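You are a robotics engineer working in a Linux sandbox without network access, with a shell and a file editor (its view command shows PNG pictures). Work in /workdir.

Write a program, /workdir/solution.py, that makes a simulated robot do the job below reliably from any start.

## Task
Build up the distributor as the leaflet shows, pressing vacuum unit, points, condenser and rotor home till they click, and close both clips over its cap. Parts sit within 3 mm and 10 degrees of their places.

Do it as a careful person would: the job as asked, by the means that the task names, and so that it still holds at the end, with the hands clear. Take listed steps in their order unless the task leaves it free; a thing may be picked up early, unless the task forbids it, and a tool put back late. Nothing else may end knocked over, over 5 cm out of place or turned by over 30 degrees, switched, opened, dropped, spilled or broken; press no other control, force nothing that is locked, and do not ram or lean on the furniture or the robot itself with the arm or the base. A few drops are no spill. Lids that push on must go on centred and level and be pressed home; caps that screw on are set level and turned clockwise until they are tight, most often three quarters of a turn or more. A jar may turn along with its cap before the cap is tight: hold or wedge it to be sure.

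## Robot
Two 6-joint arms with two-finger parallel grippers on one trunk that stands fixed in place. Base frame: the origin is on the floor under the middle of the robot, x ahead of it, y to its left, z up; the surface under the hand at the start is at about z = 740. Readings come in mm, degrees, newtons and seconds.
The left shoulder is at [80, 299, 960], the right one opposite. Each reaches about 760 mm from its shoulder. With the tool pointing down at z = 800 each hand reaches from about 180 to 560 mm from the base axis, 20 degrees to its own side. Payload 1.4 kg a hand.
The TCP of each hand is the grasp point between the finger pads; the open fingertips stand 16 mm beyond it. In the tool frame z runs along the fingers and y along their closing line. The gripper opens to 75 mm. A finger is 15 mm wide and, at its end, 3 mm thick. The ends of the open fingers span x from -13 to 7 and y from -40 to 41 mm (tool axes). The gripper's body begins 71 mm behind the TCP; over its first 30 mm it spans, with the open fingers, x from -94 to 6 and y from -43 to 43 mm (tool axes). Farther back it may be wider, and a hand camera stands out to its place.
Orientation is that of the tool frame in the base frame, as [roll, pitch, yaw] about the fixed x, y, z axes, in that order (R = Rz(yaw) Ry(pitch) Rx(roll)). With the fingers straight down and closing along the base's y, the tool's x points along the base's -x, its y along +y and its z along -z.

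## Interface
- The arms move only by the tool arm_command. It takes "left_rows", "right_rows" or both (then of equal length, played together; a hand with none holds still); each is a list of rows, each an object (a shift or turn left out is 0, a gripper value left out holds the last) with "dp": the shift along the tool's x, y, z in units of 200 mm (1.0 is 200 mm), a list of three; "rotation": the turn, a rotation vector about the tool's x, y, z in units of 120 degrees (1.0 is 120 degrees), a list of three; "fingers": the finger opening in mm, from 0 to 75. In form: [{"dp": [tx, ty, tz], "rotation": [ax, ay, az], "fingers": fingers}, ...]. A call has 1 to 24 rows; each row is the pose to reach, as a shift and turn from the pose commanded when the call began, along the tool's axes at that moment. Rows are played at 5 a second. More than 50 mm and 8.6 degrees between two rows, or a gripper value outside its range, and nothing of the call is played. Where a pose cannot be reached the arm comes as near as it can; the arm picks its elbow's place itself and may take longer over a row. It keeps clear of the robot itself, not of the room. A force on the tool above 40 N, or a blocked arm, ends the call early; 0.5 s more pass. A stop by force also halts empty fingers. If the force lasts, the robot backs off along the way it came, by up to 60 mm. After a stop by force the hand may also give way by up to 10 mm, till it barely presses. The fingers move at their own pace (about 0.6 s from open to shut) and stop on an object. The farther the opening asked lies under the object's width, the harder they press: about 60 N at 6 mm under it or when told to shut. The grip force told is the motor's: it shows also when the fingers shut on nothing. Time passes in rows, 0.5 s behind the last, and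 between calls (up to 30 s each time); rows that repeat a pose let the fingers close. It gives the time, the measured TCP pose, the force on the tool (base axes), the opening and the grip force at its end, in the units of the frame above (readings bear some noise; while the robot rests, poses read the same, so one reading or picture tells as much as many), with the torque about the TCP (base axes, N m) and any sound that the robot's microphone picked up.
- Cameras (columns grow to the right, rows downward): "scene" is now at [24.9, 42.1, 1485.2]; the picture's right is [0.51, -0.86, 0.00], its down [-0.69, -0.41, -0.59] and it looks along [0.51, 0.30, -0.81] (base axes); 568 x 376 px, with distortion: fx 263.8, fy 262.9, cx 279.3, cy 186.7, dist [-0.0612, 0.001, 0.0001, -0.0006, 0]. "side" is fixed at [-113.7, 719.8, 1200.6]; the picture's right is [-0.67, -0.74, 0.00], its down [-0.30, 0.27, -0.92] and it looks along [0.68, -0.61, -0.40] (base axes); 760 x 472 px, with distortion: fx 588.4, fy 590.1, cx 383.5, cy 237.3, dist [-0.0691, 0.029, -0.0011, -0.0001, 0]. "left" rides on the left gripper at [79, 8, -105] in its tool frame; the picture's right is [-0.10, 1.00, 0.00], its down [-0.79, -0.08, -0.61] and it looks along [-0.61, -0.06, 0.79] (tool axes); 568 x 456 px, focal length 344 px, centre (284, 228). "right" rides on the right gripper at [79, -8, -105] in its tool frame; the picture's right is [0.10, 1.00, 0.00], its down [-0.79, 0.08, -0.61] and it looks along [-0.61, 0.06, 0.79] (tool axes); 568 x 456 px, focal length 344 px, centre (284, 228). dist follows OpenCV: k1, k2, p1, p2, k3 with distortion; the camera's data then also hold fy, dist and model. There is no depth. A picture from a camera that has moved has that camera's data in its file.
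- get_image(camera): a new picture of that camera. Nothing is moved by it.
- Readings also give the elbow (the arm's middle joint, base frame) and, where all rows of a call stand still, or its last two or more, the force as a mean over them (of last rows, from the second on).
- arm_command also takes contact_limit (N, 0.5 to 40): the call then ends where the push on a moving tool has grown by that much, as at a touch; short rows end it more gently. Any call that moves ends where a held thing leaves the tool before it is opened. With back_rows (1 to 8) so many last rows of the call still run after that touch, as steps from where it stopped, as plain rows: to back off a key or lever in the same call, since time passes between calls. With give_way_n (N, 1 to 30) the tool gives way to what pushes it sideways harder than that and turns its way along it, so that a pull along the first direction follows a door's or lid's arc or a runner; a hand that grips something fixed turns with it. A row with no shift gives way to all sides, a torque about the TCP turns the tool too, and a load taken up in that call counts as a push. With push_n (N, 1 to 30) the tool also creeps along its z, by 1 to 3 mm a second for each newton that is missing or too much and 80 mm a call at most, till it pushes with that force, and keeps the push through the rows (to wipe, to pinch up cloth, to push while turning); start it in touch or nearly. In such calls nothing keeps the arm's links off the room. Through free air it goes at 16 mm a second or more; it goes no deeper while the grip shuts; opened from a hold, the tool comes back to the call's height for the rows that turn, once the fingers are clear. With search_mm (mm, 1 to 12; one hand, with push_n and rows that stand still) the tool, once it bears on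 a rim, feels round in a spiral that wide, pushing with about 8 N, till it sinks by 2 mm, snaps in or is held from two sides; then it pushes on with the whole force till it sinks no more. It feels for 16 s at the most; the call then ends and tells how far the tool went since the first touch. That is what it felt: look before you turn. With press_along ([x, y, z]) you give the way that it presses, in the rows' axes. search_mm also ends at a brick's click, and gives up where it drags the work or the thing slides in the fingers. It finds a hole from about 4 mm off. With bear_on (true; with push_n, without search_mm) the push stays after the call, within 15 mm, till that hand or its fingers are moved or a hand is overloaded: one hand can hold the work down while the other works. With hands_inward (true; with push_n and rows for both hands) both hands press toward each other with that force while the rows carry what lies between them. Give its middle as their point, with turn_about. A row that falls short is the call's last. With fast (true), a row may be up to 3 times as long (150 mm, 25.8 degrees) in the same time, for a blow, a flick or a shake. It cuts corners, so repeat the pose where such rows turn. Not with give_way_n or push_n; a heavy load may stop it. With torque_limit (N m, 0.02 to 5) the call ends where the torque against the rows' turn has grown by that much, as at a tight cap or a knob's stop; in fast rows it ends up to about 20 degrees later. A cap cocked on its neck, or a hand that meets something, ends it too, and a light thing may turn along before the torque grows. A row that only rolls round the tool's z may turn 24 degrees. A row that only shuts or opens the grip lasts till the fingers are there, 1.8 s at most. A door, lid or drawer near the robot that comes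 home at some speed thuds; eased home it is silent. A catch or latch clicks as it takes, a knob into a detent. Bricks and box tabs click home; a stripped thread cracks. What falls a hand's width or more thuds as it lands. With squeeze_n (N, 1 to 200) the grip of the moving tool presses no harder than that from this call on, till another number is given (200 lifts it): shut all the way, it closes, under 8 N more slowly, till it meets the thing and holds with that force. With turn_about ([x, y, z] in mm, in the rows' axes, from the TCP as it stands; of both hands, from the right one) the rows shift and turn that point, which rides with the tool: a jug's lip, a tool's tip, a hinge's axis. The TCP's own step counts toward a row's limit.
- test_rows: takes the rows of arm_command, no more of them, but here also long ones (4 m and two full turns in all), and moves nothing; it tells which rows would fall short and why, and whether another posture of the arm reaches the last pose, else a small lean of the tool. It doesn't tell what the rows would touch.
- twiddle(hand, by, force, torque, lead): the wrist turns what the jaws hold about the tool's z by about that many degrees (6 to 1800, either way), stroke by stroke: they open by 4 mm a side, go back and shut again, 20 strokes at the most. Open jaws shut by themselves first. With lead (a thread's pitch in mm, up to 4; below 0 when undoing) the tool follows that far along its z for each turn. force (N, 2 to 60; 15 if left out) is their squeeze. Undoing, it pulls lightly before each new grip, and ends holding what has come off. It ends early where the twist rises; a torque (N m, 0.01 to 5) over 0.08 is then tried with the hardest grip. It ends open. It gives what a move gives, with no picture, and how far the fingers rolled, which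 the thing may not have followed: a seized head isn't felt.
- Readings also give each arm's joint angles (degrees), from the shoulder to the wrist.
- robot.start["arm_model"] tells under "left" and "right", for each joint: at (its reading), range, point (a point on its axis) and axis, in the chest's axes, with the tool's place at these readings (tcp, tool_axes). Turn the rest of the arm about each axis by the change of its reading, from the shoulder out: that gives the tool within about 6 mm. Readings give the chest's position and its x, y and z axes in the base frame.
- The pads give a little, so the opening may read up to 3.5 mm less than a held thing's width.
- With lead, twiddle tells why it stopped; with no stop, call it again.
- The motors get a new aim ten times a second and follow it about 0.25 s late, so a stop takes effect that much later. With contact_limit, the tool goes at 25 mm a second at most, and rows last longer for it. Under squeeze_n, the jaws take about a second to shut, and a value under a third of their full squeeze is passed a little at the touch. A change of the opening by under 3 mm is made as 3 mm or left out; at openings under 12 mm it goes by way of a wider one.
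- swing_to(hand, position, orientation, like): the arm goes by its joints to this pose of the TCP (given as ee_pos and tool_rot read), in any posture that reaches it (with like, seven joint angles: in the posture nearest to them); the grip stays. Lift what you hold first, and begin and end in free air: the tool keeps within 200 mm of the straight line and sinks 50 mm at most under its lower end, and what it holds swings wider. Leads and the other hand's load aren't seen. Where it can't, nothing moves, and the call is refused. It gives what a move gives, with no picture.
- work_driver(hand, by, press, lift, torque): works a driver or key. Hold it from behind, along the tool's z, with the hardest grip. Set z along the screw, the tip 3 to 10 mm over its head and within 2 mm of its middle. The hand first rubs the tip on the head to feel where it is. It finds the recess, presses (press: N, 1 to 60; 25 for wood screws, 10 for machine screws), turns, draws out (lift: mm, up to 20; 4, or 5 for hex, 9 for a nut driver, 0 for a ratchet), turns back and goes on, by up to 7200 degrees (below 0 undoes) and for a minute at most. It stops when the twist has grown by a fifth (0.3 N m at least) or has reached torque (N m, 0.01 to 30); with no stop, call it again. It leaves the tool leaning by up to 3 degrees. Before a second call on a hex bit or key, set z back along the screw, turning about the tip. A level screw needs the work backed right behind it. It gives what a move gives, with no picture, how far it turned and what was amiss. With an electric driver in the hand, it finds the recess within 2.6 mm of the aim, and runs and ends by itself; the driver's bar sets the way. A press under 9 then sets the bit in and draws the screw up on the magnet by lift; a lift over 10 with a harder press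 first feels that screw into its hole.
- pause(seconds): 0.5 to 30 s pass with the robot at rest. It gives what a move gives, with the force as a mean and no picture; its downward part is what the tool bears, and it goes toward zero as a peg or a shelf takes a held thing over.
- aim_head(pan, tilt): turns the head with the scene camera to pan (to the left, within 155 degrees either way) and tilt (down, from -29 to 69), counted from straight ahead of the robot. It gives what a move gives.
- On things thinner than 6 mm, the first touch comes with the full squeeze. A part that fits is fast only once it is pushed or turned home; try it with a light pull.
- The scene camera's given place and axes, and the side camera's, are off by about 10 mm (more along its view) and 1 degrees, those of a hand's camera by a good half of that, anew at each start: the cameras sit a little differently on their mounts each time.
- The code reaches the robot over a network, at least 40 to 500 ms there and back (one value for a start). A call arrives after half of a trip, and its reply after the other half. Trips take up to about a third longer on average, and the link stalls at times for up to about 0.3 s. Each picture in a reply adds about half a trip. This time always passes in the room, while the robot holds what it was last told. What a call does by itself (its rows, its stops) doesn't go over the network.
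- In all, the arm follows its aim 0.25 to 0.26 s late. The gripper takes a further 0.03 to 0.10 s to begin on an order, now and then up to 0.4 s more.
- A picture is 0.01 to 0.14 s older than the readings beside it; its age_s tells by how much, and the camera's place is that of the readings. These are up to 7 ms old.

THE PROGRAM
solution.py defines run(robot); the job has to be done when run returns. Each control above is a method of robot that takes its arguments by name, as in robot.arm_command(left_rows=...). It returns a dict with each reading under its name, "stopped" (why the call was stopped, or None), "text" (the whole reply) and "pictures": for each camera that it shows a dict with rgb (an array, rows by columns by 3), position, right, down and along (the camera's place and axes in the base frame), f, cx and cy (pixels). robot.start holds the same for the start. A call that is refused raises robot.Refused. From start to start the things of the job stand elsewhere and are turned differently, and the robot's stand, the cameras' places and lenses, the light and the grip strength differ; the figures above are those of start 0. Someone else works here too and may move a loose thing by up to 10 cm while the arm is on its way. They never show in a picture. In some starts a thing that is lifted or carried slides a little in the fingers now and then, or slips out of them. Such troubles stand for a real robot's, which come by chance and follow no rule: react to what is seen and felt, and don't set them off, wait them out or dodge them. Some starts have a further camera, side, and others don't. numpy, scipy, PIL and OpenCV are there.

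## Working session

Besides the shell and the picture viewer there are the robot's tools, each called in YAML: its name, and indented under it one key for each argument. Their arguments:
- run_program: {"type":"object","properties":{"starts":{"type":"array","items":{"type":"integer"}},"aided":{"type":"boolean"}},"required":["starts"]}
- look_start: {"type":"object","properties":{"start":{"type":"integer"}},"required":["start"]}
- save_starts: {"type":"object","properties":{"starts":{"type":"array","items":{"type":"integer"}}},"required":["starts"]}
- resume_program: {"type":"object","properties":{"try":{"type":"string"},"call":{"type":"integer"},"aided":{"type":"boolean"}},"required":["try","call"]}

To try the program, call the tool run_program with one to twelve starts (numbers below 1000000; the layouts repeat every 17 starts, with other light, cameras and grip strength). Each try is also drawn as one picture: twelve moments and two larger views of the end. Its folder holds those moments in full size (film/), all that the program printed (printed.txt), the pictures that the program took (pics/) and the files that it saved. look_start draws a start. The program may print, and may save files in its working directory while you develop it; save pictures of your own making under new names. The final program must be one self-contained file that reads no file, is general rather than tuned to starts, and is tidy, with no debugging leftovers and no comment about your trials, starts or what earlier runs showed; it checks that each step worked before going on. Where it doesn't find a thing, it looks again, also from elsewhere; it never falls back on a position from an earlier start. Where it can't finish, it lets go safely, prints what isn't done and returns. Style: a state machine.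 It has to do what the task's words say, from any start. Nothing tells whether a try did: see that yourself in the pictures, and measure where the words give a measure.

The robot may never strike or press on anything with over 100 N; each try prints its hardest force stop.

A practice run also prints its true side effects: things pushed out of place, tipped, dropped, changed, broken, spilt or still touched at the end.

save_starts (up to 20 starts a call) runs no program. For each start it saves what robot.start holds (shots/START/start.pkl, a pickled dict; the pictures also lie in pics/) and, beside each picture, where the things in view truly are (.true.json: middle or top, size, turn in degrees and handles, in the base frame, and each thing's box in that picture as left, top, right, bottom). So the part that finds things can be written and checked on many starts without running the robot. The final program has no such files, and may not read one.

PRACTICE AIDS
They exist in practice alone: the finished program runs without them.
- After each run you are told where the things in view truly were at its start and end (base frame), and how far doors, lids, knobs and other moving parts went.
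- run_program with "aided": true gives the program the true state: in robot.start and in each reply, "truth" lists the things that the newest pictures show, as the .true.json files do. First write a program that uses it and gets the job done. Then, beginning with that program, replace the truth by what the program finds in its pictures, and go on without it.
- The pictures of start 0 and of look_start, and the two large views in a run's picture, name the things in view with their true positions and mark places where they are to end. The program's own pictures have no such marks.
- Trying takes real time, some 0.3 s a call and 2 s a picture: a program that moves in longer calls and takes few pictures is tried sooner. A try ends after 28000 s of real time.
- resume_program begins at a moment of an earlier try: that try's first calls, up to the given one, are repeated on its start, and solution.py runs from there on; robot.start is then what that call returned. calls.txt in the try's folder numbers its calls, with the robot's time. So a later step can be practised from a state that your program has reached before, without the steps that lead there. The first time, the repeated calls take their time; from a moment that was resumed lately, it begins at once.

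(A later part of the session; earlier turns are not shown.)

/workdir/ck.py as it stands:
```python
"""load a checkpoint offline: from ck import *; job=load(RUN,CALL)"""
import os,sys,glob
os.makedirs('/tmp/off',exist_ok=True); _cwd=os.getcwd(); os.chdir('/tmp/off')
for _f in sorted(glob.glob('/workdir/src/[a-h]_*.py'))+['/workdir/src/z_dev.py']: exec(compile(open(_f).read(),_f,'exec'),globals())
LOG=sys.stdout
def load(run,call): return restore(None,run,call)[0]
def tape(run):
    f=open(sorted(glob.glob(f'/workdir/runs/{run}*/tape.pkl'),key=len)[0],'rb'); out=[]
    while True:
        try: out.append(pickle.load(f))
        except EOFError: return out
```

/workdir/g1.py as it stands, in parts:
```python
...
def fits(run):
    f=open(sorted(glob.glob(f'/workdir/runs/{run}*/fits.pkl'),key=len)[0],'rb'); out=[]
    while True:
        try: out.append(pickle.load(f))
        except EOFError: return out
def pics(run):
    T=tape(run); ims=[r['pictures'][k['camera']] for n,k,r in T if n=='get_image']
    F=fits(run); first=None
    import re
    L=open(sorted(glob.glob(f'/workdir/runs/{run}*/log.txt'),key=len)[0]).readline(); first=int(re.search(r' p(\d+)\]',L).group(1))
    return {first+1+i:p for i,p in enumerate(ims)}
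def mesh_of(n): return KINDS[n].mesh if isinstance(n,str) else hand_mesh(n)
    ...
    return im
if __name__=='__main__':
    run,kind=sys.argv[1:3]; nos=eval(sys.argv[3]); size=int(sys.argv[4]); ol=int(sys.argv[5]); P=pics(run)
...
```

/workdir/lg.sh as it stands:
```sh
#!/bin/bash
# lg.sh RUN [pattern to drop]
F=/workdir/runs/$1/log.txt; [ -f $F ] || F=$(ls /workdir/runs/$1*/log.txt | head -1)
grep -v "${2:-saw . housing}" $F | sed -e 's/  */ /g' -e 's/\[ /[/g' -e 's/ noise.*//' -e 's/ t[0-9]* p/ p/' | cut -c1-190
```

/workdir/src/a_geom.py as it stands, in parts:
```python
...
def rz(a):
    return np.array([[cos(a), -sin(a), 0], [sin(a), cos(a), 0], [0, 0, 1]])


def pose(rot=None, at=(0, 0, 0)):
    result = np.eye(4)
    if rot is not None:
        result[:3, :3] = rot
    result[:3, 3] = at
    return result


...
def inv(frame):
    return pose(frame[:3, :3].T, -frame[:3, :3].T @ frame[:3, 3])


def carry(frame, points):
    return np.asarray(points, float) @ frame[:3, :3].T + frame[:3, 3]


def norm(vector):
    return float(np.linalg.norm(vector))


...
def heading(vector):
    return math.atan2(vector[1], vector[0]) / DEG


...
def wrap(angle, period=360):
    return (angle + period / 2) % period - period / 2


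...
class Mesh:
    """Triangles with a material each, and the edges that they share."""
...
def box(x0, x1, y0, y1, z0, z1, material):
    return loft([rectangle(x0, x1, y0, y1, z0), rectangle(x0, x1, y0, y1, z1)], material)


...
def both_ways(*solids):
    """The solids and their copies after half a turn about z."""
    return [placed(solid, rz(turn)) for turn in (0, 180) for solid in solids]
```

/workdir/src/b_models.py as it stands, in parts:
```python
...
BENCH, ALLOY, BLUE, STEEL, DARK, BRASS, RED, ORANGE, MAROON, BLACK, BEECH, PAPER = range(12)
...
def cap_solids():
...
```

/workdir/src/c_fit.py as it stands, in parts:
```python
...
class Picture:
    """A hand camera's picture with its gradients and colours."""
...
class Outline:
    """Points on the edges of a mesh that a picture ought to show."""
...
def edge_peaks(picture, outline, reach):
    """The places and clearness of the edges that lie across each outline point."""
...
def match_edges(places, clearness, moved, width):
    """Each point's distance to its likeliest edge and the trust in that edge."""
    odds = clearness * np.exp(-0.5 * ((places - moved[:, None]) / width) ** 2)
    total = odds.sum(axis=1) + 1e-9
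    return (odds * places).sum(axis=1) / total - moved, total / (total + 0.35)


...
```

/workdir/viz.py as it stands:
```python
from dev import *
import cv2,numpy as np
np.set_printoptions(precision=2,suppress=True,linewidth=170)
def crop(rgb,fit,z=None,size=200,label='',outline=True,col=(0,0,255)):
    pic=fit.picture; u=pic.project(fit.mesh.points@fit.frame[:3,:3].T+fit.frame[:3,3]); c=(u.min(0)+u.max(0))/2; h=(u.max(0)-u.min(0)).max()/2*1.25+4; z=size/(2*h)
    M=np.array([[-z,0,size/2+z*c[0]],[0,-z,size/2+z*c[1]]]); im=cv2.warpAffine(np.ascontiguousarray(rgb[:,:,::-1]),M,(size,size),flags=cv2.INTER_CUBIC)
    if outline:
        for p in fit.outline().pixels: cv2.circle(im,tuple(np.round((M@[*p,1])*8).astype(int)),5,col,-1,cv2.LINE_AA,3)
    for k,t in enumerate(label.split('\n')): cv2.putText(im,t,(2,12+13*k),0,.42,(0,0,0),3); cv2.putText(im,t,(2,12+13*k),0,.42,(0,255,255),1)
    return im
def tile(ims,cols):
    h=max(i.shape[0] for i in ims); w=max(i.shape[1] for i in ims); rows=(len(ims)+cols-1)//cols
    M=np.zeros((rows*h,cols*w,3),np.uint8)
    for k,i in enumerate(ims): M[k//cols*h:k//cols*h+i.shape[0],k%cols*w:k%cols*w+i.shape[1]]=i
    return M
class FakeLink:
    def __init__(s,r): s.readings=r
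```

```bash
cd /workdir && ./lg.sh 037_start2 "saw . housing" | awk -F'[][ ]' '$2>=74 && $2<=101' | cut -c1-170 | head -50; python3 g1.py 037_start2 plate "[22,23,24,25,26,27]" 480 1 1.2
```

```text
[74 p21] glide [-0.8 0.1 -1.3] lag [0.2 0.7 -0. 0.2 0.2 0.3]
[75 p22] saw l plate 0.60 0.51 0.99 at [389.44 174.2 749. ] miss [-0.48 0.44 -0.52 -0.07 -0.34 -0.09]
[76 p22] glide [-2.1 0.2 0.1] lag [0.1 0.8 -0.3 -0. -0.3 0.2]
[77 p22] glide [-1.7 0.4 -0.4] lag [-0.4 0.8 -0.4 -0.2 -0.3 -0.2]
[78 p22] glide [-0.1 -0.2 -1.1] lag [-0.2 0.6 -0.3 -0.2 -0. 0.3]
[79 p22] glide [-0.7 -0.2 -0.1] lag [0.2 -0.8 0.3 0.1 0.3 0.1]
[81 p22] glide [-1.4 0.4 -1.2] lag [0.1 -0.9 -0.3 0. 0. 0.1]
[83 p23] held plate 0.57 0.38 0.91 vs prior [-0.39 -0.2 -0.52 -0.68 -0.44 -0.2 ] open 23.8
[83 p23] STATE convey 
[83 p23] STATE line_up plate left tilt 20/20 w23.2 cost 1.0 final True firm True shoved False from [389.44 174.2 749. ] to [460.11 -71.35 814. ]
[86 p24] held plate 0.60 0.47 0.91 vs prior [-0.37 -0.2 -0.68 -0.69 -0.15 -0.52] open 23.8
[86 p24] SIGHT miss [-4.04 4.69 24.71] rot [1.6 1.2 0.5] F [0.8 -1.2 -0.9] truth [([455.0, -70.0, 848.0], -90.0, 2)]
[87 p24] glide [-1. -0.3 -0.9] lag [0.2 -0.8 0.3 -0.2 -0.2 -0.2]
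[88 p25] held plate 0.60 0.53 0.92 vs prior [0.33 -0.35 -1.01 -1.86 -0.19 -3.75] open 23.6
[88 p25] SIGHT miss [-1.54 -0.97 16.27] rot [-0. 0.3 3.3] F [3.7 -3.9 -1.6] truth [([458.0, -76.0, 839.0], -87.0, 1)]
[88 p25] STATE insert 
[89 p25] glide [-1.1 0.1 -0.5] lag [-0.3 0.7 -0.3 0. -0.1 -0.5]
[90 p25] glide [0.2 1.4 -2.9] lag [-0.2 -0.9 0. -0.1 0.3 -0.3]
[91 p25] glide [1.3 -1.4 5.8] lag [0.2 -0.2 0.2 0.1 0.1 0.3]
[92 p25] glide [-1.6 0.1 -5.2] lag [0.1 0.7 -1. 0.9 -0.3 0.3]
[93 p25] glide [0.6 0.1 0.9] lag [-0.2 0.7 0.1 0. -0.1 0.1]
[94 p25] glide [-0.5 -0.1 3.3] lag [-0.2 -0.6 0.7 -0.9 0.1 -0.2]
[95 p25] wiggle [-0.6 -0.1 5.3] -> [-1.6 1.5 -2.8] F [-2.8 2.3 -0.8]
[96 p26] held plate 0.60 0.57 0.70 vs prior [1.65 -0.44 -1.87 -2.69 -1.59 -6.14] open 23.2
[96 p26] SIGHT miss [-0.09 1.52 0.35] rot [-1. -0.2 2.8] F [-2.8 2.3 -0.8] truth [([459.0, -74.0, 823.0], -88.0, 0)]
[97 p26] glide [0.5 -0.7 1. ] lag [0.3 0.9 -0.4 0.4 -0.2 -0.2]
[97 p26] STATE bed_in 
[98 p26] wiggle [0.5 -0.8 1. ] -> [-0. -1.1 -0.1] F [1. -0.3 4. ]
[99 p27] held plate 0.58 0.53 0.78 vs prior [2.06 -0.26 -1.21 -2.84 -3.87 -9.99] open 22.9
[99 p27] SIGHT miss [-0.3 -0.77 -0.45] rot [-2.4 0.2 3.5] F [1. -0.3 4. ] truth [([458.0, -75.0, 823.0], -86.0, 0)]
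[99 p27] SETBACK bed_in the left arm cannot reach a pose
[99 p27] STATE recover 
[101 p27] glide [0.6 -0.7 -19.3] lag [-0.6 -2.4 -0.7 1. 0.6 5.2]
[101 p27] STATE convey 
[101 p27] STATE set_down plate left tilt 16/16 w23.2 cost 0.3 final False firm True shoved False from [390.86 174.69 748.98] to [292.33 24.33 740.52]
```

View /workdir/v/a.png

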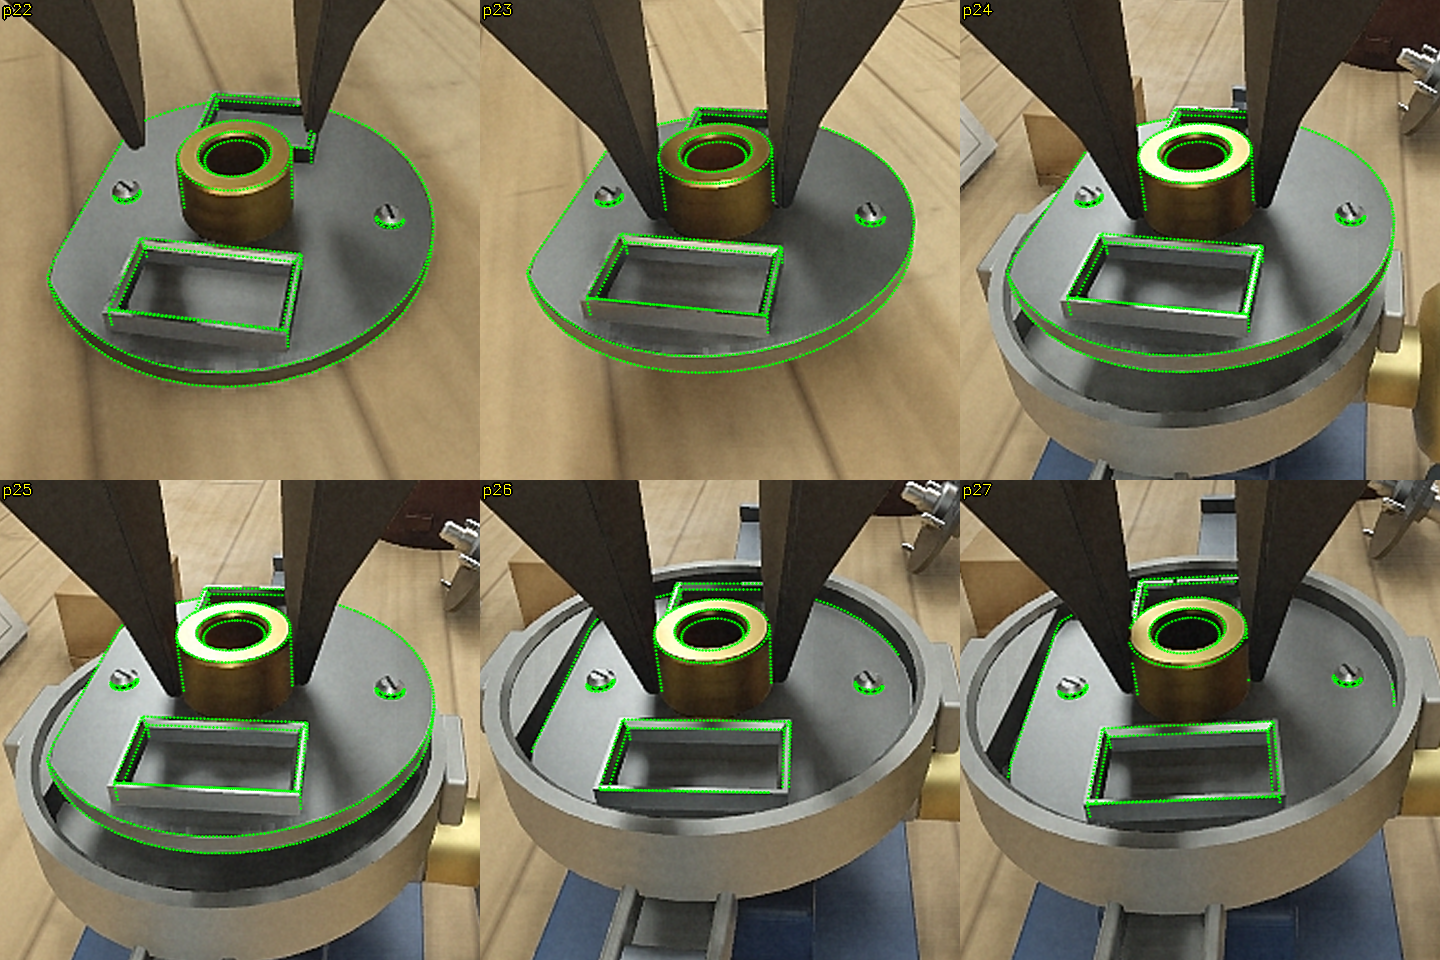

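```bash
cd /workdir && cat > t29.py <<'E'
from g1 import *
import collections
out=collections.defaultdict(list)
for d in sorted(glob.glob('runs/0[23]*')):
    run=d[5:]
    if not os.path.exists(d+'/fits.pkl'): continue
    try: F=fits(run)
    except Exception as e: continue
    seq=collections.OrderedDict(); last=None; n=0
    for f in F:
        if f['label']=='held' and f['kind'] in ('plate','rotor','cap','shaft'):
            h=[(k,m) for k,m in f['others'] if not isinstance(k,str)]
            if not h: continue
            op,B=h[0]; L=inv(B)@f['frame']
            ang=heading(L[1,:3])%180
            if last is None or last[0]!=f['kind'] or abs(wrap(ang-last[1],180))>14: n+=1
            last=(f['kind'],ang); seq.setdefault((n,f['kind']),[]).append((round(ang),round(op,1)))
    for (n,k),v in seq.items(): out[k].append((v[0],v[-1],len(v),run[:3]))
for k,v in out.items():
    print(k); print('  '.join(f'{a[0]}:{a[1]}>{b[0]}:{b[1]}' for a,b,n,r in sorted(set(v))))
E
python3 t29.py
```

```text
shaft
14:11.0>15:11.0  46:10.9>52:10.9  78:11.1>80:10.9  79:10.9>79:10.9  80:10.8>80:10.8  81:10.8>82:10.8  87:8.1>78:10.9  90:10.8>90:10.8  91:11.0>91:11.0  143:10.9>143:10.9
rotor
74:23.2>75:23.2  89:22.6>89:22.6  122:23.2>124:23.0
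cap
0:16.9>4:16.6  15:16.9>15:16.9  60:16.9>50:16.4  75:16.4>74:16.4  75:16.4>75:16.4  105:16.9>105:16.9  135:16.9>136:16.9  180:16.9>3:16.9
plate
15:23.7>12:23.7  15:23.8>2:22.5  30:23.8>32:23.8  32:23.6>33:23.5  135:22.6>136:22.6  150:23.8>149:23.8  165:24.0>166:23.6
```

```bash
cd /workdir && cat > t30.py <<'E'
from g1 import *
rows=[]
for d in sorted(glob.glob('runs/0[23]*')):
    run=d[5:]
    if not os.path.exists(d+'/fits.pkl'): continue
    try: F=fits(run)
    except Exception as e: continue
    cur=None
    for f in F:
        if f['kind']!='weight': continue
        h=[(k,m) for k,m in f['others'] if not isinstance(k,str)]
        if not h: continue
        op,B=h[0]; L=inv(B)@f['frame']; p=carry(inv(L),(2,0,12))
        e=f"{heading(L[1,:3])%180:.0f}@{heading(p):.0f}:{op:.1f}"
        if f['label']!='held': cur=[run[:3],f"[{heading(L[1,:3])%180:.0f}]"]
        elif cur is not None:
            if cur not in rows: rows.append(cur)
            cur.append(e)
for r in rows: print(*r[:8])
E
python3 t30.py
```

```text
032 [40] 41@43:16.1 41@43:16.1 41@43:16.1 41@41:16.1 40@41:16.1
032 [40] 36@32:16.2 36@29:16.1 36@30:16.1 36@31:16.1 35@30:16.1
037 [40] 37@41:16.6 37@41:16.4
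037 [55] 65@61:16.1 65@64:16.1 65@65:16.1 65@65:16.1 65@66:16.1
037 [141] 143@45:43.9 144@44:43.9
037 [25] 32@30:14.6 31@27:14.6 32@27:14.6 30@27:14.6
037 [55] 54@56:16.7 55@55:16.6 55@54:16.6 55@54:16.6
037 [62] 75@86:14.9 73@75:14.8
037 [70] 69@70:15.7 69@70:15.7 69@70:15.7 69@72:15.7
```

```bash
cd /workdir && cat > t31.py <<'E'
from g1 import *
from maps import layout
LUGS=Mesh(*both_ways(box(-7.8, 7.8, 44, 53, 13.3, 21, MAROON)))
S=cap_solids(); BODY=Mesh(*(S[:2]+S[4:]))
def merits(pic,frame,others):
    out=[]
    for k in range(3):
        o=Outline(pic,LUGS,frame@pose(rz(60*k)),[(BODY,frame)]+others,1.5)
        if len(o.pixels)<3: out.append((0,0)); continue
        pl,cl=edge_peaks(pic,o,3); _,tr=match_edges(pl,cl,np.zeros(len(pl)),1.0)
        out.append((round(float(tr@o.length/o.length.sum()),2),round(o.length.sum())))
    return out
if __name__=='__main__':
  for run in sys.argv[1:]:
    P=pics(run); F=[d for d in fits(run) if d['kind']=='cap']; s=''
    for d in F[:int(os.environ.get('N',99))]:
        pic=Picture(P[d['pic']]); m=merits(pic,d['frame'],[(mesh_of(n),f) for n,f in d['others']])
        s+=f" p{d['pic']}(d{norm(d['frame'][:3,3]):.0f}):"+'/'.join(f'{a:.2f}x{b}' for a,b in m)
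    print(run,s)
E
N=12 python3 t31.py 037_start10 037_start2; N=2 python3 t31.py $(ls runs | grep "03[56]")
```

```text
037_start10  p1(d587):0.13x33/0.03x35/0.52x44 p101(d241):0.23x32/0.00x0/0.00x0 p102(d239):0.06x60/0.11x13/0.00x0 p103(d210):0.03x83/0.07x54/0.00x0 p104(d193):0.02x87/0.11x146/0.26x7 p105(d194):0.02x87/0.10x146/0.30x7 p106(d276):0.11x80/0.02x50/0.65x55 p107(d243):0.07x94/0.04x58/0.69x63 p108(d229):0.02x100/0.11x62/0.69x67 p109(d229):0.19x100/0.01x62/0.64x67 p110(d229):0.08x100/0.02x62/0.63x67 p111(d229):0.07x100/0.01x62/0.65x67
037_start2  p1(d604):0.40x42/0.10x46/0.13x50 p10(d349):0.54x63/0.18x69/0.39x68 p12(d542):0.39x45/0.10x49/0.09x63 p103(d272):0.62x90/0.04x89/0.14x68 p104(d237):0.52x106/0.05x103/0.10x70 p105(d219):0.63x114/0.02x112/0.07x72 p106(d220):0.57x112/0.17x110/0.02x63 p107(d220):0.59x112/0.13x110/0.03x63 p108(d220):0.60x112/0.10x110/0.03x63 p109(d220):0.59x112/0.08x110/0.03x63 p110(d262):0.66x93/0.12x91/0.17x72Traceback (most recent call last):
  File "/workdir/t31.py", line 17, in <module>
    pic=Picture(P[d['pic']]); m=merits(pic,d['frame'],[(mesh_of(n),f) for n,f in d['others']])
                ~^^^^^^^^^^
KeyError: 2
```

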